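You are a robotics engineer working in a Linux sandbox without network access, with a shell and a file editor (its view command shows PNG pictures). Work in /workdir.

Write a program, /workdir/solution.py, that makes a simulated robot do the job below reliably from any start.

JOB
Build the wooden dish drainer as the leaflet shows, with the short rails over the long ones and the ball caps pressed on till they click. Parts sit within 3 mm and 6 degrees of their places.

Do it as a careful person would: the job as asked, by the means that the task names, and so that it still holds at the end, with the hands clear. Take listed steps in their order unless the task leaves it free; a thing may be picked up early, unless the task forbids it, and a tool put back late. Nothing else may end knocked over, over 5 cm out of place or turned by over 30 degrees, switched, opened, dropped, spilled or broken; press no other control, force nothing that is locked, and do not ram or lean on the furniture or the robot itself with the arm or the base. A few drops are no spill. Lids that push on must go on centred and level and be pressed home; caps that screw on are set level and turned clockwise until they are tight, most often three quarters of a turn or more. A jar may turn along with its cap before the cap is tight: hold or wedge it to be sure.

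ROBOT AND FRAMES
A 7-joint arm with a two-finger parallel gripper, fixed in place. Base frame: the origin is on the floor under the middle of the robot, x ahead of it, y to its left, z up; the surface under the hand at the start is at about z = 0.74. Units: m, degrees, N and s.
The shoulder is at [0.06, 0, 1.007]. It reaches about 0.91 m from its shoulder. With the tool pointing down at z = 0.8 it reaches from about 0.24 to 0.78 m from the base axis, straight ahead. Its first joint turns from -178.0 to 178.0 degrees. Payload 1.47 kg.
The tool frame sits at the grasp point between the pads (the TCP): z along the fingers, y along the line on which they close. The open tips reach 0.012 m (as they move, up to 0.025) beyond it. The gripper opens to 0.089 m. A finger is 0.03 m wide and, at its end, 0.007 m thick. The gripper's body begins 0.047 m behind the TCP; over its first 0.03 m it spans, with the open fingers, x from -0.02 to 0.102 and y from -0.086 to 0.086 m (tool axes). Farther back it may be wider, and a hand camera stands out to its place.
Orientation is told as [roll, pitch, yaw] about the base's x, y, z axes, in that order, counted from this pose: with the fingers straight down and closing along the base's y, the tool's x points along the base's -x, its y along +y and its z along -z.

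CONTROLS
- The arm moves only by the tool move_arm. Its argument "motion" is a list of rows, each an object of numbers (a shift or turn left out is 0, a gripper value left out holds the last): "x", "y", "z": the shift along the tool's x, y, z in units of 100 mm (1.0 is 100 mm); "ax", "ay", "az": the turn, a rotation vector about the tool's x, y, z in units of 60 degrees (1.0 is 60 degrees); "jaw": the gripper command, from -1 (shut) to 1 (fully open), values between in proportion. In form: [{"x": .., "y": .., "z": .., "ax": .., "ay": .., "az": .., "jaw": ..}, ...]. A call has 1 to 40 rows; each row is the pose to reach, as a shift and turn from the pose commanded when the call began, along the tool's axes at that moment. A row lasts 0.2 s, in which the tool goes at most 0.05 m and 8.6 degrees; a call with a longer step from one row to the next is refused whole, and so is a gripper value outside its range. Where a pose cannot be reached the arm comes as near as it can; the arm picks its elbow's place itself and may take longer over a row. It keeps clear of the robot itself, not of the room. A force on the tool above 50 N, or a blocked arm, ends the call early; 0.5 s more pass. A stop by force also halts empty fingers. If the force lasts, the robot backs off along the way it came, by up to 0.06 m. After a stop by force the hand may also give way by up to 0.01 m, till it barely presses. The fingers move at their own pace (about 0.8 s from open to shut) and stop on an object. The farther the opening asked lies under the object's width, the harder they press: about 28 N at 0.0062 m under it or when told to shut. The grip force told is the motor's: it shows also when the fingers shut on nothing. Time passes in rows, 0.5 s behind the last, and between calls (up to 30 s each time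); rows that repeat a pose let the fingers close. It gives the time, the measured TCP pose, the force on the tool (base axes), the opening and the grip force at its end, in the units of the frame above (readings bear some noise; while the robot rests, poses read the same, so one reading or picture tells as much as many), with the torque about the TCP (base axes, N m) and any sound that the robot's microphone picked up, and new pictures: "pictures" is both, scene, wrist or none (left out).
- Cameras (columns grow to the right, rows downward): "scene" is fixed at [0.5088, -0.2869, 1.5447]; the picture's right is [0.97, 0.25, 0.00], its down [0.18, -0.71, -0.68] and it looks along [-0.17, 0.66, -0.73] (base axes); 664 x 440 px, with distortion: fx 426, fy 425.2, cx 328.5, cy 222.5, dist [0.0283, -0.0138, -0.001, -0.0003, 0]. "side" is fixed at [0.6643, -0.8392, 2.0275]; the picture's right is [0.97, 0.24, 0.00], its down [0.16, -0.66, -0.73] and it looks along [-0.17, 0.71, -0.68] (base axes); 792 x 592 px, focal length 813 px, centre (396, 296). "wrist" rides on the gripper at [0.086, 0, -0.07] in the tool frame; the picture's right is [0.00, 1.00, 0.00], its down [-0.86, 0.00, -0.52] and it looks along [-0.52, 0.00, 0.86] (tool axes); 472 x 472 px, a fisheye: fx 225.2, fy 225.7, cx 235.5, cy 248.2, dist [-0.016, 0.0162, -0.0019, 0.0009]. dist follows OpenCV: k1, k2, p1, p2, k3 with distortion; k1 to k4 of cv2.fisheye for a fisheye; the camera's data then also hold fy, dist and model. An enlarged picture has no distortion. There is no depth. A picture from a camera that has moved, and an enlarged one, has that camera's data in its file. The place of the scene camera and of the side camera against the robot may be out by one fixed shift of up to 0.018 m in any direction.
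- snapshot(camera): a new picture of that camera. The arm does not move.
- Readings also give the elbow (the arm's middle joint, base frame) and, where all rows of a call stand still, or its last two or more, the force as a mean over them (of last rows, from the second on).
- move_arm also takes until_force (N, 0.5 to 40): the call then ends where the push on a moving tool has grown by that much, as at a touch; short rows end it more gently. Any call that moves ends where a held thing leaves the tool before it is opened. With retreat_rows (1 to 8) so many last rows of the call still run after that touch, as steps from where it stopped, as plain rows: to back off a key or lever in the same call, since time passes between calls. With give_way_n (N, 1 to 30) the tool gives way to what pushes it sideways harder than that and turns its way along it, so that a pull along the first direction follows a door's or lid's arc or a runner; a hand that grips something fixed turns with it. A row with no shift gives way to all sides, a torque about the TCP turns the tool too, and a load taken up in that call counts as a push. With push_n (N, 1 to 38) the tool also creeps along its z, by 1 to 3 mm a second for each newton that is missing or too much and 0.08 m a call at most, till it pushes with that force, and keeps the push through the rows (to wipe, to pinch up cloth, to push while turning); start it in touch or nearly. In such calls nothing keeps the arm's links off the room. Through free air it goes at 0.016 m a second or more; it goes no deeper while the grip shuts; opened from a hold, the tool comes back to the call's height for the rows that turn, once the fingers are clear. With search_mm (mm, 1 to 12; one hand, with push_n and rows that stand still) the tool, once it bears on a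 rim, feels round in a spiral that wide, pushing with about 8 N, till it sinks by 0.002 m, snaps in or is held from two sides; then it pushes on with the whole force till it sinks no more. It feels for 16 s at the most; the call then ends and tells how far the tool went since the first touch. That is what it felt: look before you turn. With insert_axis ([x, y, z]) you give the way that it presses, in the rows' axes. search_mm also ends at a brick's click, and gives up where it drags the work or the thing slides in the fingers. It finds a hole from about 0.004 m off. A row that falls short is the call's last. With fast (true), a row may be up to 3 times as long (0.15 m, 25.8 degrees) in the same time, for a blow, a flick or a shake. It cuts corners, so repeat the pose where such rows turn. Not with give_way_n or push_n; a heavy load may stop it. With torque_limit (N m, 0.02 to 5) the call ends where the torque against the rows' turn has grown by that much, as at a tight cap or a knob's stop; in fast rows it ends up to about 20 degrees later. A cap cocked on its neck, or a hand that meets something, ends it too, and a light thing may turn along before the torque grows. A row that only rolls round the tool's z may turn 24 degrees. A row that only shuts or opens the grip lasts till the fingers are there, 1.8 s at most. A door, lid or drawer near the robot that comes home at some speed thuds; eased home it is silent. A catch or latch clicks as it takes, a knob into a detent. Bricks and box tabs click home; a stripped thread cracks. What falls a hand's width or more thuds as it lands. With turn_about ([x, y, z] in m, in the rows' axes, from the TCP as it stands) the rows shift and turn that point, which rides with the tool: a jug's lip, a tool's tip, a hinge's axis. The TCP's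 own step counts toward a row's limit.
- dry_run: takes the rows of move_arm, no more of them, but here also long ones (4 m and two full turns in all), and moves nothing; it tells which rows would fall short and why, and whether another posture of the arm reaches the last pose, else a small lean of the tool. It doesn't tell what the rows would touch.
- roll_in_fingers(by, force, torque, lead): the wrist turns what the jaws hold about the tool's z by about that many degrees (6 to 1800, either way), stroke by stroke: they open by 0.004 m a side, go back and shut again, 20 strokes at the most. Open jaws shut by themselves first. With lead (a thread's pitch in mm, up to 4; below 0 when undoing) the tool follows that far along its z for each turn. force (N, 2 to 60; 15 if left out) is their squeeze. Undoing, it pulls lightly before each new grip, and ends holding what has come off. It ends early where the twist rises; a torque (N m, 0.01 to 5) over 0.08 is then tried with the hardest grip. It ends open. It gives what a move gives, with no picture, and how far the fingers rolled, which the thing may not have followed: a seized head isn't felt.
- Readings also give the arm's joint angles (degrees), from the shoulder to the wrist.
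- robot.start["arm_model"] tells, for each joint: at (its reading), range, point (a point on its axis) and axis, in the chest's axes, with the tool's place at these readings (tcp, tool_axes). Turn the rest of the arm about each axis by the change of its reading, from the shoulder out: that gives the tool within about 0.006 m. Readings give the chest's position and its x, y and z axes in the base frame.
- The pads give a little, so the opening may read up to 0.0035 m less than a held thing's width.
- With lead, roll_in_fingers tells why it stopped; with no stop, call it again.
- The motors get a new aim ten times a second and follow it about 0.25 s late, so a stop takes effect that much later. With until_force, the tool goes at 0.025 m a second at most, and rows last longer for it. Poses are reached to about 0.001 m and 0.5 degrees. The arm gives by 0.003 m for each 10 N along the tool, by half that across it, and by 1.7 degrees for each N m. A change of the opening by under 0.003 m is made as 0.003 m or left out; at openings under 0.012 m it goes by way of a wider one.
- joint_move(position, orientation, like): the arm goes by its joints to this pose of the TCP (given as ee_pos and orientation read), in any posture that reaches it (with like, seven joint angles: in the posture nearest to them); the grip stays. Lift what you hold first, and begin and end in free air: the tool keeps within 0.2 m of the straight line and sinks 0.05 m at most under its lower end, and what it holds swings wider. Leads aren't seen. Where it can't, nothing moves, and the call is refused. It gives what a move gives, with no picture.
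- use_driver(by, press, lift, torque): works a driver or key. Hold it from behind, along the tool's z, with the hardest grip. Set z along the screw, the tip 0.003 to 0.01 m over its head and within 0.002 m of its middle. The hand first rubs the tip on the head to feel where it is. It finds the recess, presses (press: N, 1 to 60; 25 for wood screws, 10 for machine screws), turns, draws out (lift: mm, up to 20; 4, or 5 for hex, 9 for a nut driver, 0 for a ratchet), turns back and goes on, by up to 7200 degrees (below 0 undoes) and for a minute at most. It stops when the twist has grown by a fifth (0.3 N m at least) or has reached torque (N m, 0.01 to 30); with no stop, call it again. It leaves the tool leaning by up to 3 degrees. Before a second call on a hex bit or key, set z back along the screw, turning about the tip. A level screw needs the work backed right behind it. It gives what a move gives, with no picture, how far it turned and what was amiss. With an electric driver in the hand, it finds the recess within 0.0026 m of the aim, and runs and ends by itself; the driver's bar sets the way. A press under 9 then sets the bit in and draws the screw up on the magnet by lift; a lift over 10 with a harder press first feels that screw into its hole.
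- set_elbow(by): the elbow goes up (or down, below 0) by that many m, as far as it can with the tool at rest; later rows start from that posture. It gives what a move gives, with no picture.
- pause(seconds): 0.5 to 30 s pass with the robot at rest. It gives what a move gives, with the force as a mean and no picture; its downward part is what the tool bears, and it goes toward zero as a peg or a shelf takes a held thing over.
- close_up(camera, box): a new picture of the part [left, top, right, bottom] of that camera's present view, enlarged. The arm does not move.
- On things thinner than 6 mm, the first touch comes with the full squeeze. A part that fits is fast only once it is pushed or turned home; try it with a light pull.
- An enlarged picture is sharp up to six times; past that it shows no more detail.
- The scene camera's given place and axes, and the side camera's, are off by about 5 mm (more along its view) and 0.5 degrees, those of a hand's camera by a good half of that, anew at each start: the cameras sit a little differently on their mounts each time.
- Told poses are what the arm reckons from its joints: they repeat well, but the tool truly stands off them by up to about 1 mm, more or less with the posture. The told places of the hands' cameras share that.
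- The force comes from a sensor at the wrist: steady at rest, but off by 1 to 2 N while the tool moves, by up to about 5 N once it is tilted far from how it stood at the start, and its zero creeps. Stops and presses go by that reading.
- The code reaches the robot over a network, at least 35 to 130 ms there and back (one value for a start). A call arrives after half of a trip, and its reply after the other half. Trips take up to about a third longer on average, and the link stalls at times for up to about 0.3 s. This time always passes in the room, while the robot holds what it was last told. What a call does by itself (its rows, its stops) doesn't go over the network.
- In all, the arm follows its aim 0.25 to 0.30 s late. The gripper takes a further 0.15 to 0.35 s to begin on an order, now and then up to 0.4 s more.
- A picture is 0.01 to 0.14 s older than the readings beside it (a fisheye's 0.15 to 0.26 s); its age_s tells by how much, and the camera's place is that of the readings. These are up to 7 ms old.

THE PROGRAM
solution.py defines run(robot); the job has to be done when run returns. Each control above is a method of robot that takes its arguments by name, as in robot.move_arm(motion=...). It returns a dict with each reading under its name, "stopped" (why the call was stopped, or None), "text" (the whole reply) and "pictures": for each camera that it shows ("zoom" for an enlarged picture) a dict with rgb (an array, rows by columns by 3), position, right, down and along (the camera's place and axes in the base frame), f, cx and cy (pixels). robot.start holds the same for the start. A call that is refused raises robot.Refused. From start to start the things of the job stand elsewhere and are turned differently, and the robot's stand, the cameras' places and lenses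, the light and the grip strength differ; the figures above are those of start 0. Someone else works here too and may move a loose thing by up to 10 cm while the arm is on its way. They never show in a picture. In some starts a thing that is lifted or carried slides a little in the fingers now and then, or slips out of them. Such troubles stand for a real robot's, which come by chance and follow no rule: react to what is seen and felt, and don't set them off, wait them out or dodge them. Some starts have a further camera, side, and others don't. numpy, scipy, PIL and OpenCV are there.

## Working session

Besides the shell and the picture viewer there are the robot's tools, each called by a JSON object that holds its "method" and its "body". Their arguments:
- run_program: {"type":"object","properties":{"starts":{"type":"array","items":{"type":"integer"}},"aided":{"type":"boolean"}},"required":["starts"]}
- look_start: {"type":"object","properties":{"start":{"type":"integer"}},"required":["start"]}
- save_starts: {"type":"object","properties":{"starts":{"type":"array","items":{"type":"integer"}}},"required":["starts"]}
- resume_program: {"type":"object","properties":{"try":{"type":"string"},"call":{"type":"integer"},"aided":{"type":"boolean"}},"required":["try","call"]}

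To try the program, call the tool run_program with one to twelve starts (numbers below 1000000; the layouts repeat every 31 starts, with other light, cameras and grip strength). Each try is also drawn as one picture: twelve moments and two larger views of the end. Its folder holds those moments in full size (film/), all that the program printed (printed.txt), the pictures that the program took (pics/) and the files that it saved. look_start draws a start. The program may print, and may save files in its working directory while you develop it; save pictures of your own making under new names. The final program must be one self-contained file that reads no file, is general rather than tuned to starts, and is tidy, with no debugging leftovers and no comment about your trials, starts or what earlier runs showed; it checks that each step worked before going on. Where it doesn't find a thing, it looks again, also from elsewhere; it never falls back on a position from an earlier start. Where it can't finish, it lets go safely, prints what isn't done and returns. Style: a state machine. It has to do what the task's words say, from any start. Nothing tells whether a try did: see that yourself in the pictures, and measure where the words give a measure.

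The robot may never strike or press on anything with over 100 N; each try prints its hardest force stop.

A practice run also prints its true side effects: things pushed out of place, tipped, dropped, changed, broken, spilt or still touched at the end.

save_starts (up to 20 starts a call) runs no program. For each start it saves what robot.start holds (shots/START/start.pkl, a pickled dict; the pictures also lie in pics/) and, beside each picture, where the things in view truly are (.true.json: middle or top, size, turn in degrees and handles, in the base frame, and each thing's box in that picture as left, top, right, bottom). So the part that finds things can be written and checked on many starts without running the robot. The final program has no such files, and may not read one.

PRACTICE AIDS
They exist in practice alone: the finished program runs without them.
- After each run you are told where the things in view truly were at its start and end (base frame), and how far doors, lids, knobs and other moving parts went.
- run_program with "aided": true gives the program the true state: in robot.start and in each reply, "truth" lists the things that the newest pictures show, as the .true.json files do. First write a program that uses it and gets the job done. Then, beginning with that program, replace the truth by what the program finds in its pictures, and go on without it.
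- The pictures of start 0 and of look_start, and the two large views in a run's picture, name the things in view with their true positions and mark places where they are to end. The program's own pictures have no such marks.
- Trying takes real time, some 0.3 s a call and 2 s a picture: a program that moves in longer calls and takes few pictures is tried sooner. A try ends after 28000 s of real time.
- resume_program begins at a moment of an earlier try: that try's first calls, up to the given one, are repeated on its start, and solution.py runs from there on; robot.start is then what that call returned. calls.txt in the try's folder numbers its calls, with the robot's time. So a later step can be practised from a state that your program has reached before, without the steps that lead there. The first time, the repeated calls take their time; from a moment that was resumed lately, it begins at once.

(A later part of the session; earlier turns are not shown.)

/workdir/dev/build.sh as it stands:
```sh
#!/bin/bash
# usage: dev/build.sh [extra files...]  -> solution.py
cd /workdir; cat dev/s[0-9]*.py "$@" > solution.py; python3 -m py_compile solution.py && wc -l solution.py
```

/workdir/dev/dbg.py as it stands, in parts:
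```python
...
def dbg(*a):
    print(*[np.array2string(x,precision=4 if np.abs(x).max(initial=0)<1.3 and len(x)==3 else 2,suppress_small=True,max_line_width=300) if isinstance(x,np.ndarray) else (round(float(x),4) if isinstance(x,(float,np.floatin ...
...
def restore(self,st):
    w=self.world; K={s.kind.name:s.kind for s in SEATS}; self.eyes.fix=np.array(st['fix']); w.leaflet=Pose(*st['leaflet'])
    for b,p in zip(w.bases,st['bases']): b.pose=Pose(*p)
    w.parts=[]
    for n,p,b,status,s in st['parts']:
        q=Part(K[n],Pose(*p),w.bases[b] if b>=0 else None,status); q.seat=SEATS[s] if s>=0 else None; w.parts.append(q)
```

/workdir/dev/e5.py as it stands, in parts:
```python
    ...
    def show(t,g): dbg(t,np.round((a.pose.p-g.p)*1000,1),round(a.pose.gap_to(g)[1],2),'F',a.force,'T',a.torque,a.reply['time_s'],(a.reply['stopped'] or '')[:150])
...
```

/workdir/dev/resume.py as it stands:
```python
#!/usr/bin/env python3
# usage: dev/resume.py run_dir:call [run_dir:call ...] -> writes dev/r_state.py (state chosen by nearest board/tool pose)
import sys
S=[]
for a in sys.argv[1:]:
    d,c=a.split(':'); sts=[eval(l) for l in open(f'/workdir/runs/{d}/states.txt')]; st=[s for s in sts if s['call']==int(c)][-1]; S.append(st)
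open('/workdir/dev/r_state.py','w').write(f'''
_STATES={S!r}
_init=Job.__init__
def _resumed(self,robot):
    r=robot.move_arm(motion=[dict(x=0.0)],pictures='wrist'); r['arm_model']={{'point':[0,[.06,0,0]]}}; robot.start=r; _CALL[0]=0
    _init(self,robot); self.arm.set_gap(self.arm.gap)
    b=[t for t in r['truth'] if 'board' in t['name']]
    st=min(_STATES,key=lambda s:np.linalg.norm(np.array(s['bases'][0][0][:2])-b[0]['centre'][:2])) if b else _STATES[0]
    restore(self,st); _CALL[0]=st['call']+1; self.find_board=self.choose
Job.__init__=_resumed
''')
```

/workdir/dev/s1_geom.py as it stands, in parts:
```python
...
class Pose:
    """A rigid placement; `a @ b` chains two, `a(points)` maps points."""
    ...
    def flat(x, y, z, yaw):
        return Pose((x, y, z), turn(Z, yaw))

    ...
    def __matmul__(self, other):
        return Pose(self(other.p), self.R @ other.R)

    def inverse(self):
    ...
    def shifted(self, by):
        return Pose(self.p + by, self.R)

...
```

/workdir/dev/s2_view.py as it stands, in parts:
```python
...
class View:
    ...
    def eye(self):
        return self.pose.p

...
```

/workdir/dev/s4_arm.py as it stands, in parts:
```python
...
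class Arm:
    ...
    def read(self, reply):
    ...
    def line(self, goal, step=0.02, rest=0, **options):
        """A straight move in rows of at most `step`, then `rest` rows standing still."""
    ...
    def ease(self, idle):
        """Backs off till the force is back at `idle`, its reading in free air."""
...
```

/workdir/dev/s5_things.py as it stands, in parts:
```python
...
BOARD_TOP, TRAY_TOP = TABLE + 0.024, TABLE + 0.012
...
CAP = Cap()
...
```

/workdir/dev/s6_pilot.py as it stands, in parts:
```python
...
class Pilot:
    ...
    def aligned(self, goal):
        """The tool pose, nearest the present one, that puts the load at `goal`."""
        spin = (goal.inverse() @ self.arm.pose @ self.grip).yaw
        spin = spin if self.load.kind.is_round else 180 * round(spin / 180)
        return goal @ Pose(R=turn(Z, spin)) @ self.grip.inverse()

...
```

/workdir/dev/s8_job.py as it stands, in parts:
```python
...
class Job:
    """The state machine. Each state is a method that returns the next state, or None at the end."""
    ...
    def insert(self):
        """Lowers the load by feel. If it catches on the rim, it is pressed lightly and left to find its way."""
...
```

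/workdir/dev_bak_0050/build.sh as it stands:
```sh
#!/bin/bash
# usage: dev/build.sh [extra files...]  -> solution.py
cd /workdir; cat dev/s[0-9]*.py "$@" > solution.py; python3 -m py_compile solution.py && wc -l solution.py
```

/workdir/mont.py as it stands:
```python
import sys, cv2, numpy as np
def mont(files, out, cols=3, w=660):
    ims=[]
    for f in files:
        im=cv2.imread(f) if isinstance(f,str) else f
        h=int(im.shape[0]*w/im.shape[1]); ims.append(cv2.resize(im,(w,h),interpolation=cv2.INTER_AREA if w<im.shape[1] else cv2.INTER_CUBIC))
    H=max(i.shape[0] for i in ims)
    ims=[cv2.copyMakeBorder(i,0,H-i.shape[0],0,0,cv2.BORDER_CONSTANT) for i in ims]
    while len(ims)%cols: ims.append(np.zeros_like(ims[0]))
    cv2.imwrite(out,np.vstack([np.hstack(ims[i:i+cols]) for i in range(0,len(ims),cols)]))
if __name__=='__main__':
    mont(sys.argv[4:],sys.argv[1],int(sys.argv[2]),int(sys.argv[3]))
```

{"method": "run_program", "body": {"starts": [31,1,3,10], "aided": true}}

```text
start 31: the program ran to its end; ended at 956 s after 517 calls; force stops 0; side effects: none; picture: runs/014_start31/film.png
truly, at the start (base frame, m): drilled drainer board middle [0.341, 0.489, 0.752], turned -40.0 degrees; plate peg middle [0.463, 0.258, 0.807], turned -45.0 degrees; plate peg middle [0.513, 0.208, 0.807], turned -45.0 degrees; plate peg middle [0.562, 0.159, 0.807], turned -45.0 degrees; plate peg middle [0.506, 0.3, 0.807], turned -45.0 degrees; plate peg middle [0.555, 0.251, 0.807], turned -45.0 degrees; plate peg middle [0.605, 0.201, 0.807], turned -45.0 degrees; corner post middle [0.55, 0.369, 0.8], turned -45.0 degrees; corner post middle [0.591, 0.328, 0.8], turned -45.0 degrees; corner post middle [0.632, 0.287, 0.8], turned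 -45.0 degrees; corner post middle [0.673, 0.246, 0.8], turned -45.0 degrees; long rail middle [-0.01, 0.739, 0.767], turned 59.0 degrees; short rail middle [0.038, 0.71, 0.767], turned 59.0 degrees; long rail middle [0.086, 0.681, 0.767], turned 59.0 degrees; short rail middle [0.134, 0.652, 0.767], turned 59.0 degrees; cutlery pot middle [0.482, 0.121, 0.807], turned 156.0 degrees
truly, at the end (base frame, m): drilled drainer board middle [0.341, 0.489, 0.752], turned -40.0 degrees; plate peg middle [0.333, 0.548, 0.801], turned 35.0 degrees; plate peg middle [0.248, 0.515, 0.801], turned -10.0 degrees; plate peg middle [0.315, 0.458, 0.801], turned 65.0 degrees; plate peg middle [0.3, 0.576, 0.801], turned -11.0 degrees; plate peg middle [0.367, 0.52, 0.801], turned 35.0 degrees; plate peg middle [0.282, 0.487, 0.801], turned 50.0 degrees; corner post middle [0.307, 0.652, 0.794], turned 57.0 degrees; corner post middle [0.508, 0.482, 0.794], turned -7.0 degrees; corner post middle [0.175, 0.497, 0.794], turned 140.0 degrees; corner post middle [0.376, 0.326, 0.794], turned -8.0 degrees; long rail middle [0.275, 0.411, 0.815], turned 140.0 degrees; short rail middle [0.443, 0.404, 0.825], turned 50.0 degrees; long rail middle [0.408, 0.567, 0.815], turned 140.0 degrees; short rail middle [0.241, 0.574, 0.825], turned 50.0 degrees; cutlery pot middle [0.482, 0.121, 0.807], turned 156.0 degrees
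Not done: 3 x ball cap, 1 x cutlery pot still to be fitted (a ball cap lies where the hand cannot take it).

start 1: the program ran to its end; ended at 772 s after 418 calls; force stops 0; side effects: none; picture: runs/014_start1/film.png
truly, at the start (base frame, m): drilled drainer board middle [0.413, 0.015, 0.752], turned -90.0 degrees; plate peg middle [0.41, -0.245, 0.807], turned -90.0 degrees; plate peg middle [0.41, -0.315, 0.807], turned -90.0 degrees; plate peg middle [0.41, -0.385, 0.807], turned -90.0 degrees; plate peg middle [0.47, -0.245, 0.807], turned -90.0 degrees; plate peg middle [0.47, -0.315, 0.807], turned -90.0 degrees; plate peg middle [0.47, -0.385, 0.807], turned -90.0 degrees; corner post middle [0.55, -0.228, 0.8], turned -90.0 degrees; corner post middle [0.55, -0.286, 0.8], turned -90.0 degrees; corner post middle [0.55, -0.344, 0.8], turned -90.0 degrees; corner post middle [0.55, -0.402, 0.8], turned -90.0 degrees; long rail middle [0.448, 0.392, 0.767], turned 3.0 degrees; short rail middle [0.451, 0.336, 0.767], turned 3.0 degrees; long rail middle [0.454, 0.28, 0.767], turned 3.0 degrees; short rail middle [0.456, 0.224, 0.767], turned 3.0 degrees; cutlery pot middle [0.315, -0.346, 0.807], turned -175.0 degrees
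truly, at the end (base frame, m): drilled drainer board middle [0.413, 0.015, 0.752], turned -90.0 degrees; plate peg middle [0.452, 0.103, 0.801], turned -45.0 degrees; plate peg middle [0.452, 0.015, 0.801], turned 0.0 degrees; plate peg middle [0.372, 0.059, 0.801], turned 0.0 degrees; plate peg middle [0.452, 0.059, 0.801], turned 0.0 degrees; plate peg middle [0.372, 0.103, 0.801], turned -30.0 degrees; plate peg middle [0.372, 0.015, 0.801], turned 15.0 degrees; corner post middle [0.514, 0.148, 0.794], turned -1.0 degrees; corner post middle [0.515, -0.116, 0.794], turned -29.0 degrees; corner post middle [0.31, 0.147, 0.794], turned 90.0 degrees; corner post middle [0.311, -0.117, 0.794], turned -75.0 degrees; long rail middle [0.311, 0.015, 0.815], turned -90.0 degrees; short rail middle [0.413, -0.117, 0.825], turned 0.0 degrees; long rail middle [0.515, 0.016, 0.815], turned -90.0 degrees; short rail middle [0.411, 0.146, 0.825], turned 0.0 degrees; cutlery pot middle [0.315, -0.346, 0.807], turned -175.0 degrees
Not done: 4 x ball cap, 1 x cutlery pot still to be fitted (a ball cap lies where the hand cannot take it).

start 3: the program ran to its end; ended at 795 s after 426 calls; force stops 0; side effects: none; picture: runs/014_start3/film.png
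truly, at the start (base frame, m): drilled drainer board middle [0.47, 0.407, 0.752], turned -35.0 degrees; plate peg middle [0.605, 0.187, 0.807], turned -45.0 degrees; plate peg middle [0.654, 0.138, 0.807], turned -45.0 degrees; plate peg middle [0.704, 0.088, 0.807], turned -45.0 degrees; plate peg middle [0.647, 0.23, 0.807], turned -45.0 degrees; plate peg middle [0.697, 0.18, 0.807], turned -45.0 degrees; plate peg middle [0.746, 0.131, 0.807], turned -45.0 degrees; corner post middle [0.692, 0.298, 0.8], turned -45.0 degrees; corner post middle [0.733, 0.257, 0.8], turned -45.0 degrees; corner post middle [0.774, 0.216, 0.8], turned -45.0 degrees; corner post middle [0.815, 0.175, 0.8], turned -45.0 degrees; long rail middle [0.148, 0.663, 0.767], turned 39.0 degrees; short rail middle [0.184, 0.62, 0.767], turned 39.0 degrees; long rail middle [0.219, 0.576, 0.767], turned 39.0 degrees; short rail middle [0.254, 0.532, 0.767], turned 39.0 degrees; cutlery pot middle [0.633, 0.032, 0.807], turned -45.0 degrees
truly, at the end (base frame, m): drilled drainer board middle [0.47, 0.408, 0.752], turned -35.0 degrees; plate peg middle [0.457, 0.466, 0.801], turned -65.0 degrees; plate peg middle [0.375, 0.425, 0.801], turned -5.0 degrees; plate peg middle [0.447, 0.375, 0.801], turned -80.0 degrees; plate peg middle [0.421, 0.491, 0.801], turned -5.0 degrees; plate peg middle [0.492, 0.44, 0.801], turned -65.0 degrees; plate peg middle [0.411, 0.4, 0.801], turned -80.0 degrees; corner post middle [0.42, 0.567, 0.794], turned 56.0 degrees; corner post middle [0.636, 0.415, 0.794], turned -5.0 degrees; corner post middle [0.303, 0.4, 0.794], turned -50.0 degrees; corner post middle [0.519, 0.248, 0.794], turned 25.0 degrees; long rail middle [0.411, 0.325, 0.815],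 turned 145.0 degrees; short rail middle [0.577, 0.332, 0.825], turned 55.0 degrees; long rail middle [0.528, 0.491, 0.815], turned 145.0 degrees; short rail middle [0.362, 0.484, 0.825], turned 55.0 degrees; cutlery pot middle [0.633, 0.032, 0.807], turned -45.0 degrees
Not done: 4 x ball cap, 1 x cutlery pot still to be fitted (a ball cap lies where the hand cannot take it).

start 10: the program ran to its end; ended at 972 s after 504 calls; force stops 0; side effects: none; picture: runs/014_start10/film.png
truly, at the start (base frame, m): drilled drainer board middle [0.531, 0.138, 0.752], turned -98.0 degrees; plate peg middle [0.46, -0.095, 0.807], turned -90.0 degrees; plate peg middle [0.46, -0.165, 0.807], turned -90.0 degrees; plate peg middle [0.46, -0.235, 0.807], turned -90.0 degrees; plate peg middle [0.52, -0.095, 0.807], turned -90.0 degrees; plate peg middle [0.52, -0.165, 0.807], turned -90.0 degrees; plate peg middle [0.52, -0.235, 0.807], turned -90.0 degrees; corner post middle [0.6, -0.078, 0.8], turned -90.0 degrees; corner post middle [0.6, -0.136, 0.8], turned -90.0 degrees; corner post middle [0.6, -0.194, 0.8], turned -90.0 degrees; corner post middle [0.6, -0.252, 0.8], turned -90.0 degrees; long rail middle [0.505, 0.591, 0.767], turned -11.0 degrees; short rail middle [0.494, 0.536, 0.767], turned -11.0 degrees; long rail middle [0.484, 0.481, 0.767], turned -11.0 degrees; short rail middle [0.473, 0.426, 0.767], turned -11.0 degrees; cutlery pot middle [0.37, -0.225, 0.807], turned -90.0 degrees
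truly, at the end (base frame, m): drilled drainer board middle [0.531, 0.138, 0.752], turned -98.0 degrees; plate peg middle [0.577, 0.176, 0.801], turned -24.0 degrees; plate peg middle [0.505, 0.231, 0.801], turned -53.0 degrees; plate peg middle [0.491, 0.144, 0.801], turned -8.0 degrees; plate peg middle [0.583, 0.219, 0.801], turned -54.0 degrees; plate peg middle [0.57, 0.132, 0.801], turned -23.0 degrees; plate peg middle [0.498, 0.187, 0.801], turned -8.0 degrees; corner post middle [0.651, 0.254, 0.794], turned 7.0 degrees; corner post middle [0.613, -0.007, 0.794], turned -23.0 degrees; corner post middle [0.449, 0.283, 0.794], turned 80.0 degrees; corner post middle [0.411, 0.022, 0.794], turned -51.0 degrees; long rail middle [0.429, 0.153, 0.815], turned 82.0 degrees; short rail middle [0.511, 0.007, 0.825], turned 172.0 degrees; long rail middle [0.632, 0.123, 0.815], turned -98.0 degrees; short rail middle [0.55, 0.269, 0.825], turned -8.0 degrees; cutlery pot middle [0.37, -0.225, 0.807], turned -90.0 degrees
Not done: 2 x ball cap, 1 x cutlery pot still to be fitted (a ball cap lies where the hand cannot take it).
```

```bash
cd /workdir; cat > dev/show.sh <<'E'
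#!/bin/bash
# usage: dev/show.sh run pattern [lines] : condensed debug log from the first match on
grep -A${3:-400} -m1 -E "$2" /workdir/runs/$1/debug.txt | grep -v -E '^(ball|==|board|goal|down None|   pic|approach|   state)' | sed -e 's/stopped in row \([0-9]*\): the force on[a-z ;,'"'"']*/stop\1 /' | cut -c1-150
E
chmod +x dev/show.sh; for s in 1 3; do echo "#### $s"; dev/show.sh 014_start$s '== study ball cap' | head -42; done
```

```text
#### 1
measure 0.8461 [(0.85, 4), (0.83, 7), (0.82, 8), (0.79, 15), (0.78, 14), (0.77, 13), (0.77, 14)] [0.04 0.03 0.08 0.69 0.69 0.  ]
study ball cap [ 0.2595 -0.1101  0.7393] [-0.19  0.03 -0.65  2.85 -4.37  0.  ] 198 0.55
shift inf 30.2141
hold 30.2141 [ -29.15    0.23    0.77   -2.44    4.37 -150.85]
shut 0.0258 [ 0.01  0.37 -0.66] [-0.04  0.05 -0.02]
rest stop9 [-0.76  0.2  -3.69] [-0.4  0.1 -0.3]
measure 0.9146 [(0.91, 2), (0.9, 2), (0.83, 7), (0.82, 8), (0.82, 7), (0.82, 8), (0.81, 7)] [0.03 0.03 0.05 0.48 0.48 0.  ]
study ball cap [ 0.4739 -0.2443  0.7667] [-0.05  0.04 -0.09  0.24 -1.79  0.  ] 255 0.6675
hold 2.5266 [-30.54   0.48   0.8    0.    -0.     0.54]
shut 0.0255 [-0.26  0.41 -0.46] [-0.06 -0.02  0.  ]
stayed ball cap [0.5139 0.1472 0.8651] [-0.91 -0.    0.97  0.02 -0.26 -0.  ] 118 0.6243
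pin post [0.5203 0.1513 0.748 ] [-0.03 -0.21  0.    0.02  0.43  0.  ] 42 0.3043
in stop5 [0.69 0.23 8.41] [ 0.04 -0.06 -0.05]
PRESS None [ 2.99 -0.07 -1.59] [0.83 0.08 4.59]
CLICK? 15  None [ 4.99  0.23 -4.49] [ 1.33 -0.83 12.06]
CLICK? 25  None [ 6.89  0.53 -6.29] [-1.04 -1.93 23.58]
CLICK? 35  None [ 8.89  0.83 -6.69] [-1.58 -2.34 33.92]
   !! call 363 move_arm None thud
seated ball cap [0.5148 0.1489 0.8297] [-0.56  0.08 -0.32 -0.01 -0.49  0.  ] 19 0.1462
measure -0.0192 [(-0.02, 106), (-0.04, 87), (-0.04, 49), (-0.05, 85), (-0.05, 64), (-0.05, 49), (-0.05, 51)] [0.08 0.07 0.06 0.44 0.45 0.  ]
study ball cap [0.5135 0.1583 0.8541] [-0.01 -0.05  0.16 -0.65 -0.74  0.  ] 104 0.2088
SETBACK Setback('a ball cap is not where it was') 
hunt [0.5144 0.1475 0.772 ] [(np.float64(-0.06), array([0.555, 0.18 , 0.753]))]
measure 1.013 [(1.01, 131), (0.96, 129), (0.93, 129), (0.93, 129), (0.71, 18), (0.71, 7), (0.71, 7)] [0.05 0.04 0.03 0.22 0.22 0.  ]
study ball cap [0.5508 0.1732 0.7602] [-0.06 -0.05  0.06  0.19 -0.84  0.  ] 339 0.5707
shift inf inf
SETBACK Setback('a ball cap lies where the hand cannot take it') 
measure 1.0039 [(1.0, 131), (0.95, 129), (0.94, 129), (0.93, 129), (0.76, 133), (0.75, 134), (0.73, 72)] [0.05 0.04 0.03 0.22 0.22 0.  ]
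study ball cap [0.5505 0.1732 0.7605] [ 0.02 -0.02  0.04  0.17 -0.31  0.  ] 387 0.6202
shift inf inf
SETBACK Setback('a ball cap lies where the hand cannot take it') 
measure 0.9358 [(0.94, 131), (0.88, 129), (0.87, 129), (0.87, 129), (0.74, 50), (0.72, 62), (0.72, 61)] [0.05 0.04 0.04 0.24 0.27 0.  ]
study ball cap [0.5508 0.1734 0.7603] [-0.09 -0.08  0.04  0.41 -0.02  0.  ] 314 0.5815
shift inf inf
SETBACK Setback('a ball cap lies where the hand cannot take it') 
cpu 166.5161 calls 418
#### 3
measure 0.856 [(0.86, 1), (0.8, 9), (0.79, 8), (0.78, 9), (0.77, 11), (0.75, 9), (0.74, 14)] [0.03 0.03 0.06 0.6  0.5  0.  ]
study ball cap [0.3082 0.2875 0.7398] [-0.   -0.07 -0.2  -1.85 -0.89  0.  ] 228 0.5907
hold 4.9987 [ 49.19   0.38   0.77   0.    -0.   -64.19]
shut 0.0255 [-0.44 -0.09  0.05] [ 0.   -0.07 -0.01]
stayed ball cap [0.4213 0.5646 0.8644] [-1.56 -0.1   0.89 -0.05 -0.15 -0.  ] 139 0.6814
pin post [0.4253 0.5565 0.748 ] [-0.15 -0.39  0.    0.26 -0.23  0.  ] 8 0.4
in stop4 [-0.12  0.09  9.73] [-0.1   0.16  0.66]
PRESS None [1.0761 0.2929 1.13  ] [ 0.14 -1.04  4.77]
CLICK? 15  None [ 2.28  0.29 -4.37] [ 0.   -2.88 10.92]
CLICK? 25  None [ 3.38  0.99 -4.17] [-1.6  -6.78 23.37]
CLICK? 35  None [ 3.78  1.59 -4.47] [-2.67 -9.7  33.39]
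seated ball cap [0.4213 0.5695 0.8313] [-0.33  0.86  1.29 -0.88  0.07  0.  ] 19 0.1508
measure -0.063 [(-0.03, 77), (-0.04, 77), (-0.05, 77), (-0.06, 114), (-0.07, 118), (-0.07, 117), (-0.07, 29)] [0.1  0.06 0.03 0.32 0.29 0.  ]
study ball cap [0.4375 0.5799 0.8539] [-0.06 -0.2  -0.22  2.68  2.11  0.  ] 174 0.3289
SETBACK Setback('a ball cap is not where it was') 
hunt [0.4202 0.5671 0.772 ] []
SETBACK Setback('a ball cap cannot be found') 
hunt [0.4202 0.5671 0.772 ] []
SETBACK Setback('a ball cap cannot be found') 
hunt [0.5902 0.5671 0.772 ] [(np.float64(-0.16), array([0.436, 0.524, 0.777]))]
measure 0.9124 [(0.91, 157), (0.68, 150), (0.67, 153), (0.65, 161), (0.63, 16), (0.63, 161), (0.63, 162)] [0.05 0.05 0.07 0.26 0.28 0.  ]
study ball cap [0.4399 0.5202 0.7876] [ 0.25  0.25 -0.13 -1.19  1.25  0.  ] 359 0.5885
shift inf inf
SETBACK Setback('a ball cap lies where the hand cannot take it') 
measure 0.9034 [(0.9, 158), (0.73, 161), (0.73, 162), (0.72, 161), (0.71, 153), (0.69, 14), (0.68, 151)] [0.05 0.05 0.06 0.25 0.26 0.  ]
study ball cap [0.4397 0.5202 0.7878] [ 0.11  0.22 -0.01 -0.53  0.15  0.  ] 386 0.6146
shift inf inf
SETBACK Setback('a ball cap lies where the hand cannot take it') 
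measure 1.023 [(1.02, 159), (0.81, 163), (0.76, 163), (0.76, 162), (0.75, 155), (0.75, 162), (0.74, 162)] [0.05 0.05 0.06 0.25 0.25 0.  ]
study ball cap [0.4401 0.5204 0.7877] [ 0.05 -0.14  0.45 -0.33 -0.47  0.  ] 406 0.6824
shift inf inf
SETBACK Setback('a ball cap lies where the hand cannot take it') 
cpu 195.753 calls 426
```

```bash
cd /workdir; for s in 31 10; do echo "#### $s"; dev/show.sh 014_start$s '== study ball cap' | head -70; done
```

```text
#### 31
measure 0.786 [(0.79, 3), (0.73, 8), (0.71, 8), (0.71, 8), (0.69, 19), (0.68, 11), (0.68, 78)] [0.04 0.04 0.06 0.58 0.61 0.  ]
study ball cap [0.2844 0.2928 0.7395] [ 0.19  0.03 -0.16 -0.47 -1.7   0.  ] 194 0.4826
hold 5.9427 [ 52.39   0.37   0.77   6.07   7.94 142.61]
shut 0.0257 [-0.18  0.38  0.58] [-0.06 -0.03  0.01]
stayed ball cap [0.308  0.652  0.8641] [-0.68 -0.16  1.32 -0.02 -0.06 -0.01] 133 0.7037
pin post [0.3088 0.6489 0.7485] [ 0.01  0.31  0.   -0.04 -0.38  0.  ] 26 0.4483
in stop5 [0.7  0.55 9.14] [-0.43 -0.05  0.17]
PRESS None [1.   1.55 9.64] [-0.82 -0.82  7.48]
SETBACK Setback('a ball cap does not go in') 
stayed ball cap [0.306 0.652 0.866] [-0.25 -0.05  0.07 -0.05  0.02 -0.01] 135 0.7377
pin post [0.3081 0.6493 0.7485] [-0.5  -0.01  0.    0.17 -0.44  0.  ] 28 0.2718
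in stop5 [0.09 0.25 9.24] [-0.33 -0.63  0.55]
PRESS None [0.29 1.35 9.24] [-0.24 -1.05  6.74]
SEARCH None [0.49 1.05 9.14] [-0.39 -0.37  7.79]
CLICK? 15  None [1.59 2.45 5.54] [-0.22 -1.35 10.23]
CLICK? 25  None [ 0.59  2.95 -3.06] [-2.32 -5.27 19.6 ]
CLICK? 35  None [ 0.89  5.15 -3.06] [-4.08 -8.36 32.25]
seated ball cap [0.3062 0.6524 0.83  ] [ 0.43 -0.39 -0.02 -0.31  0.09  0.  ] 66 0.5238
measure 0.8833 [(0.88, 2), (0.86, 8), (0.8, 13), (0.8, 10), (0.8, 12), (0.79, 23), (0.78, 24)] [0.03 0.03 0.06 0.54 0.7  0.  ]
study ball cap [0.3637 0.2132 0.7514] [ 0.09  0.13 -0.06  0.64  1.19  0.  ] 241 0.6211
hold 3.2831 [34.98  0.37  0.78  0.   -0.   -4.98]
shut 0.0257 [0.14 0.41 0.53] [-0.07  0.05  0.  ]
stayed ball cap [0.5065 0.4822 0.8655] [-0.94  0.29  1.15 -0.04 -0.34 -0.  ] 157 0.7929
pin post [0.5026 0.4834 0.7485] [-0.61  0.35  0.    0.65  0.1   0.  ] 53 0.5196
in stop5 [0.6  0.45 9.32] [0.29 0.22 0.38]
PRESS None [0.9  0.95 9.42] [-0.51 -0.93  7.54]
SETBACK Setback('a ball cap does not go in') 
stayed ball cap [0.5074 0.4817 0.8653] [ 0.15 -0.5  -0.17  0.05 -0.07  0.  ] 144 0.7273
pin post [0.5035 0.4822 0.7485] [ 0.52 -0.69  0.   -0.09  0.07  0.  ] 35 0.307
in stop5 [-0.31  0.27  9.49] [-0.19 -0.2   0.31]
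PRESS None [0.19 0.47 9.49] [-1.07 -0.97  7.41]
   !! call 441 move_arm stopped in row 3: it sank and bears again, or is held from two sides; the commanded pose is now the measured one None
SEARCH stopped in row 3: it sank and bears again, or is held from two sides; the commanded pose is now the measured one [-6.11 -1.73  1.79] [-0.21 -0.
CLICK? 15  None [-4.71  0.87 -2.51] [-1.84 -1.47  9.33]
CLICK? 25  None [-3.91  1.57 -4.21] [-4.75 -4.41 22.43]
CLICK? 35  None [-3.51  2.27 -4.11] [-6.69 -6.2  33.  ]
seated ball cap [0.5094 0.4813 0.8325] [0.11 0.09 2.53 0.04 0.07 0.  ] 25 0.2016
measure -0.053 [(-0.05, 65), (-0.06, 94), (-0.06, 64), (-0.06, 94), (-0.06, 65), (-0.06, 65), (-0.06, 64)] [0.11 0.08 0.06 0.42 0.39 0.  ]
study ball cap [0.501  0.4796 0.8481] [ 0.08  0.27 -0.44 -1.44  3.61  0.  ] 89 0.1874
SETBACK Setback('a ball cap is not where it was') 
hunt [0.5091 0.4815 0.772 ] []
SETBACK Setback('a ball cap cannot be found') 
hunt [0.5091 0.4815 0.772 ] []
SETBACK Setback('a ball cap cannot be found') 
hunt [0.6791 0.4815 0.772 ] []
SETBACK Setback('a ball cap cannot be found') 
hunt [0.4241 0.6287 0.772 ] [(np.float64(-0.16), array([0.468, 0.475, 0.777]))]
measure 0.8931 [(0.89, 104), (0.75, 103), (0.75, 105), (0.7, 46), (0.67, 52), (0.66, 42), (0.66, 39)] [0.07 0.04 0.03 0.23 0.23 0.  ]
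study ball cap [0.4609 0.4637 0.7792] [-0.05  0.05 -0.13 -0.   -0.17  0.  ] 333 0.5683
shift inf inf
SETBACK Setback('a ball cap lies where the hand cannot take it') 
measure 1.0114 [(1.01, 103), (0.92, 102), (0.84, 103), (0.7, 28), (0.69, 112), (0.69, 19), (0.69, 29)] [0.07 0.05 0.04 0.24 0.25 0.  ]
study ball cap [0.461  0.4638 0.7792] [ 0.27 -0.05  0.04  0.43  0.78  0.  ] 349 0.5548
shift inf inf
SETBACK Setback('a ball cap lies where the hand cannot take it') 
cpu 203.4711 calls 517
#### 10
measure 0.8535 [(0.85, 3), (0.79, 9), (0.78, 8), (0.77, 8), (0.77, 17), (0.76, 23), (0.76, 32)] [0.03 0.03 0.05 0.51 0.52 0.  ]
study ball cap [ 0.2838 -0.2637  0.7393] [ 0.02  0.01 -0.02  0.17 -2.35  0.  ] 278 0.6881
hold 7.4588 [-50.38   0.34   0.77   0.    -0.    35.38]
shut 0.0257 [ 0.86 -0.1   0.25] [-0.01  0.13 -0.01]
stayed ball cap [0.6498 0.2545 0.8658] [-0.44  0.09  0.57 -0.04 -0.11  0.  ] 138 0.6479
pin post [0.6486 0.2517 0.7483] [ 0.34  0.23  0.   -0.39 -0.2   0.  ] 46 0.4554
in stop8 [1.0251 0.251  0.2499] [0.   0.06 1.03]
CLICK? 15  None [ 2.53  1.25 -4.55] [-1.14 -0.27 10.31]
CLICK? 25  None [ 3.73  1.75 -4.85] [-5.1  -2.28 22.92]
CLICK? 35  None [ 4.23  1.95 -4.85] [-7.5  -4.12 32.93]
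seated ball cap [0.6526 0.2554 0.8314] [-0.67 -0.48  1.4  -0.05 -1.15  0.  ] 47 0.379
measure 0.8569 [(0.86, 84), (0.82, 83), (0.77, 76), (0.74, 29), (0.74, 27), (0.74, 29), (0.74, 29)] [0.06 0.04 0.03 0.25 0.27 0.  ]
study ball cap [ 0.4224 -0.3588  0.7514] [ 0.02 -0.09  0.   -0.15  0.29  0.  ] 248 0.4559
shift inf 9.8899
hold 9.8899 [-43.06   0.5    0.77  -9.61  11.46 134.04]
shut 0.0257 [ 0.53 -0.14  0.62] [ 0.01  0.03 -0.02]
rest None [-0.32 -0.48 -5.29] [ 1.  -1.1  0.4]
measure 0.9067 [(0.91, 1), (0.77, 9), (0.77, 11), (0.77, 11), (0.76, 8), (0.75, 14), (0.73, 16)] [0.03 0.03 0.05 0.47 0.51 0.  ]
study ball cap [ 0.5211 -0.2363  0.7665] [ 0.03 -0.04 -0.17 -0.14 -1.06  0.  ] 261 0.6868
hold 2.8368 [-27.14   0.52   0.8    0.    -0.    -2.86]
shut 0.0257 [ 0.54 -0.02  0.48] [-0.01  0.05 -0.01]
stayed ball cap [ 0.6106 -0.0073  0.8659] [-0.87  0.13  0.55  0.06 -0.26  0.  ] 149 0.7487
pin post [ 0.6112 -0.0041  0.7483] [-0.06  0.16  0.    0.34  0.83  0.  ] 63 0.5431
in stop5 [ 0.28 -0.23  7.56] [-0.03 -0.24 -0.48]
PRESS None [ 1.78 -0.23 -0.34] [-0.57 -0.41  4.81]
CLICK? 15  None [ 3.18 -0.13 -4.34] [-0.96 -0.26 10.36]
CLICK? 25  None [ 4.58 -0.13 -4.44] [-4.72 -0.64 23.15]
CLICK? 35  None [ 5.48 -0.43 -4.54] [-7.19 -0.76 33.09]
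seated ball cap [ 0.6125 -0.0071  0.8306] [-0.6  -0.79  0.57  0.28 -0.44  0.  ] 77 0.5833
hunt [ 0.479  -0.1643  0.772 ] [(np.float64(-0.16), array([ 0.538, -0.312,  0.753])), (np.float64(-0.24), array([ 0.673, -0.309,  0.753]))]
measure 0.9056 [(0.91, 1), (0.82, 8), (0.82, 8), (0.79, 13), (0.79, 8), (0.78, 11), (0.78, 10)] [0.03 0.03 0.05 0.54 0.5  0.  ]
study ball cap [ 0.5357 -0.3126  0.7391] [ 0.08 -0.05 -0.22  0.36 -1.41  0.  ] 234 0.5735
hold 4.1913 [-33.33   0.57   0.77   0.    -0.   -56.67]
shut 0.0257 [0.58 0.27 0.61] [-0.08  0.08 -0.02]
stayed ball cap [0.4479 0.2821 0.867 ] [-0.8  -0.21  0.29 -0.08 -0.31 -0.  ] 152 0.7795
pin post [0.4513 0.2798 0.7483] [-0.32 -0.07  0.   -0.59  0.29  0.  ] 24 0.2526
in stop4 [ 0.08 -0.28  9.3 ] [-0.06  0.04 -0.16]
PRESS None [ 1.58 -0.28  0.8 ] [ 0.79 -0.55  4.48]
CLICK? 15  None [ 4.18 -0.68 -2.4 ] [ 1.08 -1.95 11.6 ]
CLICK? 25  None [ 5.18  0.02 -5.3 ] [-1.22 -4.73 22.62]
CLICK? 35  None [ 5.68  0.62 -5.  ] [-4.67 -6.9  33.83]
seated ball cap [0.4485 0.2826 0.8295] [ 0.68 -0.47 -0.51  0.55  0.93  0.  ] 24 0.1791
measure 0.0495 [(0.05, 46), (0.05, 56), (0.05, 53), (0.05, 49), (0.04, 41), (0.04, 49), (0.04, 45)] [0.1  0.07 0.08 0.67 0.68 0.  ]
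study ball cap [0.4536 0.2684 0.8403] [ 0.36 -0.03 -0.21  1.55  3.27  0.  ] 74 0.1989
SETBACK Setback('a ball cap is not where it was') 
hunt [0.4485 0.2841 0.772 ] []
SETBACK Setback('a ball cap cannot be found') 
hunt [0.4485 0.2841 0.772 ] []
SETBACK Setback('a ball cap cannot be found') 
hunt [0.6185 0.2841 0.772 ] []
SETBACK Setback('a ball cap cannot be found') 
hunt [0.3635 0.4314 0.772 ] []
SETBACK Setback('a ball cap cannot be found') 
hunt [0.3635 0.1369 0.772 ] [(np.float64(-0.16), array([0.485, 0.235, 0.777]))]
measure 0.7228 [(0.72, 65), (0.7, 65), (0.7, 65), (0.69, 66), (0.68, 68), (0.67, 66), (0.67, 65)] [0.09 0.04 0.04 0.39 0.33 0.  ]
study ball cap [0.4845 0.2217 0.7716] [-0.13  0.03 -0.06  1.49 -0.52  0.  ] 227 0.5942
shift inf inf
SETBACK Setback('a ball cap lies where the hand cannot take it') 
measure 0.694 [(0.7, 62), (0.69, 62), (0.69, 62), (0.69, 62), (0.68, 57), (0.68, 57), (0.67, 63)] [0.06 0.04 0.04 0.41 0.35 0.  ]
study ball cap [0.4848 0.2221 0.771 ] [-0.19 -0.01  0.42  0.    0.33  0.  ] 229 0.4978
shift inf inf
SETBACK Setback('a ball cap lies where the hand cannot take it') 
cpu 212.6738 calls 504
```

```bash
cd /workdir; for s in 31 10 1 3; do grep -A1 -E '^(seated|stayed) ball' runs/014_start$s/debug.txt | grep pic | awk -v s=$s '{printf "%s:%s ", s,$2}'; echo; done; python3 - <<'E'
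import cv2,numpy as np,re
def L(p): 
    im=cv2.imread(p); return im[:,472:944]
ims=[]
for s in (31,10,1,3):
    t=open(f'runs/014_start{s}/debug.txt').read()
    for tag,n in re.findall(r'(seated ball|pin post).*\n   pic (\d+)',t):
        im=L(f'runs/014_start{s}/f{int(n):03d}.jpg').copy(); cv2.putText(im,f'{s}:{n} {tag}',(4,20),0,.7,(0,255,255),2); ims.append(im)
import sys; sys.path.insert(0,'.')
from mont import mont
mont(ims,'v/m1.png',4,472)
E
```

```text
31:50 31:52 31:54 31:57 31:59 31:61 
10:46 10:48 10:53 10:55 10:58 10:60 
1:49 1:51 
3:47 3:49 
```

View /workdir/v/m1.png

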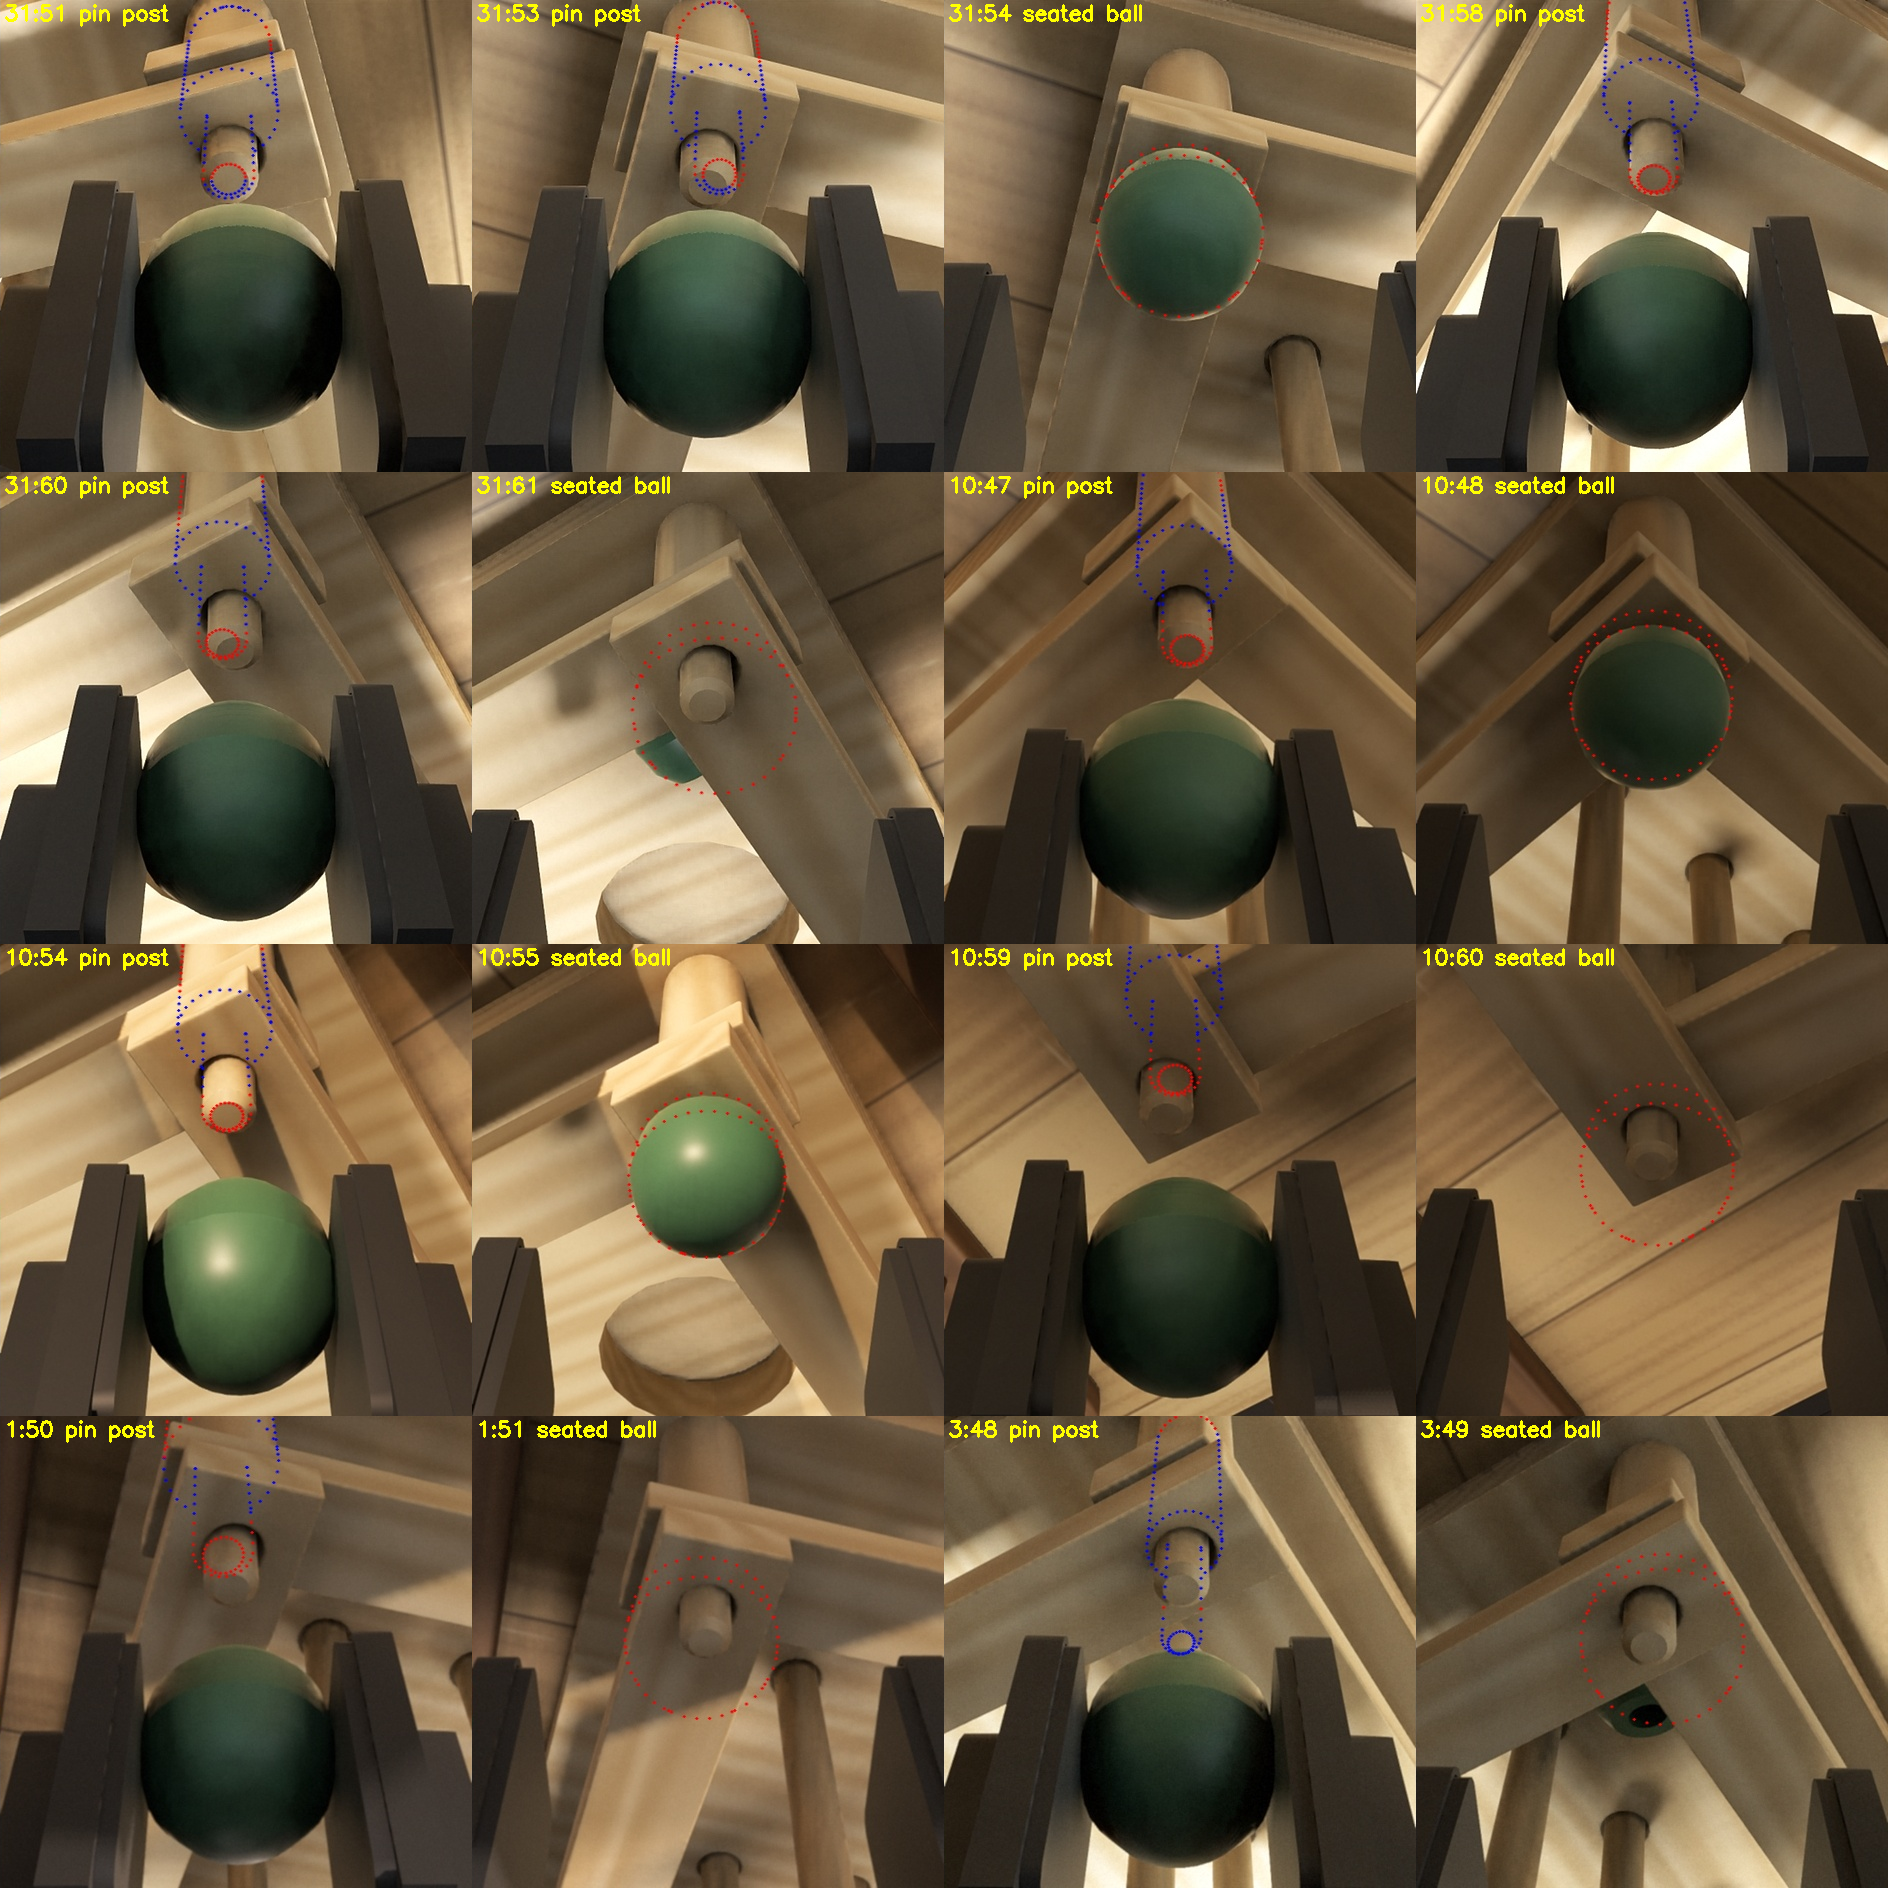

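```bash
cd /workdir; python3 - <<'E'
import numpy as np
for l in open('runs/014_start3/states.txt').read().strip().split('\n')[::2]:
    s=eval(l); R=np.array(s['bases'][0][1]); print(s['call'],sum(p[4]>=0 for p in s['parts']),'%.1e'%np.abs(R.T@R-np.eye(3)).max(),end=' | ')
def sub(f,a,b,n=1):
    s=open(f).read(); assert s.count(a)>=1,(f,a); open(f,'w').write(s.replace(a,b) if n==0 else s.replace(a,b,n))
sub('dev/s1_geom.py','''        return Pose(self(other.p), self.R @ other.R)
''','''        product = self.R @ other.R
        return Pose(self(other.p), 1.5 * product - 0.5 * product @ product.T @ product)  # stays orthonormal
''')
sub('dev/dbg.py','''    w.parts=[]
''','''    w.board.pose=Pose.flat(*w.board.pose.p[:2],BOARD_TOP,w.board.pose.yaw)
    w.parts=[]
''')
sub('dev/dbg.py','''w.parts.append(q)
''','''w.parts.append(q)
        if q.seat: q.pose=w.board.pose@q.seat.pose
''')
E
echo; for s in 31 1 3 10; do grep -m1 'seated 14' runs/014_start$s/debug.txt; done; sed -n 1,3p runs/014_start10/calls.txt; grep -A6 -m1 'seated 14' runs/014_start10/debug.txt
```

```text
18 0 2.8e-15 | 54 2 2.2e-13 | 94 4 1.8e-11 | 131 6 1.5e-09 | 168 8 1.2e-07 | 207 10 9.6e-06 | 250 12 7.8e-04 | 302 13 8.9e-16 | 332 14 2.3e-14 | 380 14 5.5e-12 | 403 14 1.3e-09 | 414 14 4.0e-09 | 426 14 1.2e-08 | 
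   state at call 342 seated 14
   state at call 308 seated 14
   state at call 323 seated 14
   state at call 296 seated 14
1 7.4 s joint_move
2 8.5 s move_arm
3 8.6 s snapshot
   state at call 296 seated 14
== study ball cap 491.7 [  -4.7  -17.1   -0.8  138.9   -8.8   49.8 -137.4]
ball [ 0.2815 -0.2634  0.753 ] 0.6468
ball [ 0.2845 -0.2634  0.753 ] 0.72
ball [ 0.2875 -0.2634  0.753 ] 0.792
board [-0.4305 -0.5844  0.    ] -0.0256 79 0.79
measure 0.8535 [(0.85, 3), (0.79, 9), (0.78, 8), (0.77, 8), (0.77, 17), (0.76, 23), (0.76, 32)] [0.03 0.03 0.05 0.51 0.52 0.  ]
```

```bash
cd /workdir; cat > dev/e7.py <<'E'

_insert=Job.insert
def _ins(self):
    if self.part.kind is not CAP: return _insert(self)
    arm,seat=self.arm,self.seat
    goal=self.pilot.aligned(self.target)
    arm.line(goal.shifted((seat.entry+.008)*Z),.005); arm.line(goal.shifted((seat.entry+.003)*Z),.003,rest=2)
    idle=arm.force; arm.heard=''
    for h in np.arange(.012,-.0125,-.001):
        arm.line(goal.shifted(h*Z),.003,rest=2)
        dbg('   step',round(h*1000),(arm.pose.p-goal.p)*1000,arm.force-idle,arm.gap,arm.heard)
        if (arm.force-idle)[2]>28: break
    arm.ease(idle)
    return self.release
_ins.__name__='insert'; Job.insert=_ins
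E
dev/resume.py 014_start10:296 014_start1:308; dev/build.sh dev/dbg.py dev/r_state.py dev/e7.py
```

```text
1975 solution.py
```

{"method": "resume_program", "body": {"try": "014_start10", "call": 296, "aided": true}}

```text
start 10: the program ran to its end; ended at 1105 s after 324 calls; force stops 0; side effects: none; picture: runs/015_start10/film.png
truly, at the start (base frame, m): drilled drainer board middle [0.531, 0.138, 0.752], turned -98.0 degrees; plate peg middle [0.46, -0.095, 0.807], turned -90.0 degrees; plate peg middle [0.46, -0.165, 0.807], turned -90.0 degrees; plate peg middle [0.46, -0.235, 0.807], turned -90.0 degrees; plate peg middle [0.52, -0.095, 0.807], turned -90.0 degrees; plate peg middle [0.52, -0.165, 0.807], turned -90.0 degrees; plate peg middle [0.52, -0.235, 0.807], turned -90.0 degrees; corner post middle [0.6, -0.078, 0.8], turned -90.0 degrees; corner post middle [0.6, -0.136, 0.8], turned -90.0 degrees; corner post middle [0.6, -0.194, 0.8], turned -90.0 degrees; corner post middle [0.6, -0.252, 0.8], turned -90.0 degrees; long rail middle [0.505, 0.591, 0.767], turned -11.0 degrees; short rail middle [0.494, 0.536, 0.767], turned -11.0 degrees; long rail middle [0.484, 0.481, 0.767], turned -11.0 degrees; short rail middle [0.473, 0.426, 0.767], turned -11.0 degrees; cutlery pot middle [0.37, -0.225, 0.807], turned -90.0 degrees
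truly, at the end (base frame, m): drilled drainer board middle [0.531, 0.138, 0.752], turned -98.0 degrees; plate peg middle [0.577, 0.176, 0.801], turned -24.0 degrees; plate peg middle [0.504, 0.231, 0.801], turned -54.0 degrees; plate peg middle [0.491, 0.144, 0.801], turned -8.0 degrees; plate peg middle [0.583, 0.219, 0.801], turned -54.0 degrees; plate peg middle [0.57, 0.132, 0.801], turned -23.0 degrees; plate peg middle [0.498, 0.187, 0.801], turned -8.0 degrees; corner post middle [0.651, 0.254, 0.794], turned 7.0 degrees; corner post middle [0.613, -0.007, 0.794], turned -23.0 degrees; corner post middle [0.449, 0.283, 0.794], turned 81.0 degrees; corner post middle [0.411, 0.022, 0.794], turned -53.0 degrees; long rail middle [0.431, 0.153, 0.815], turned 82.0 degrees; short rail middle [0.512, 0.007, 0.825], turned 172.0 degrees; long rail middle [0.632, 0.124, 0.815], turned -98.0 degrees; short rail middle [0.55, 0.269, 0.825], turned -8.0 degrees; cutlery pot middle [0.52, 0.067, 0.801], turned 22.0 degrees
The dish drainer is built.
```

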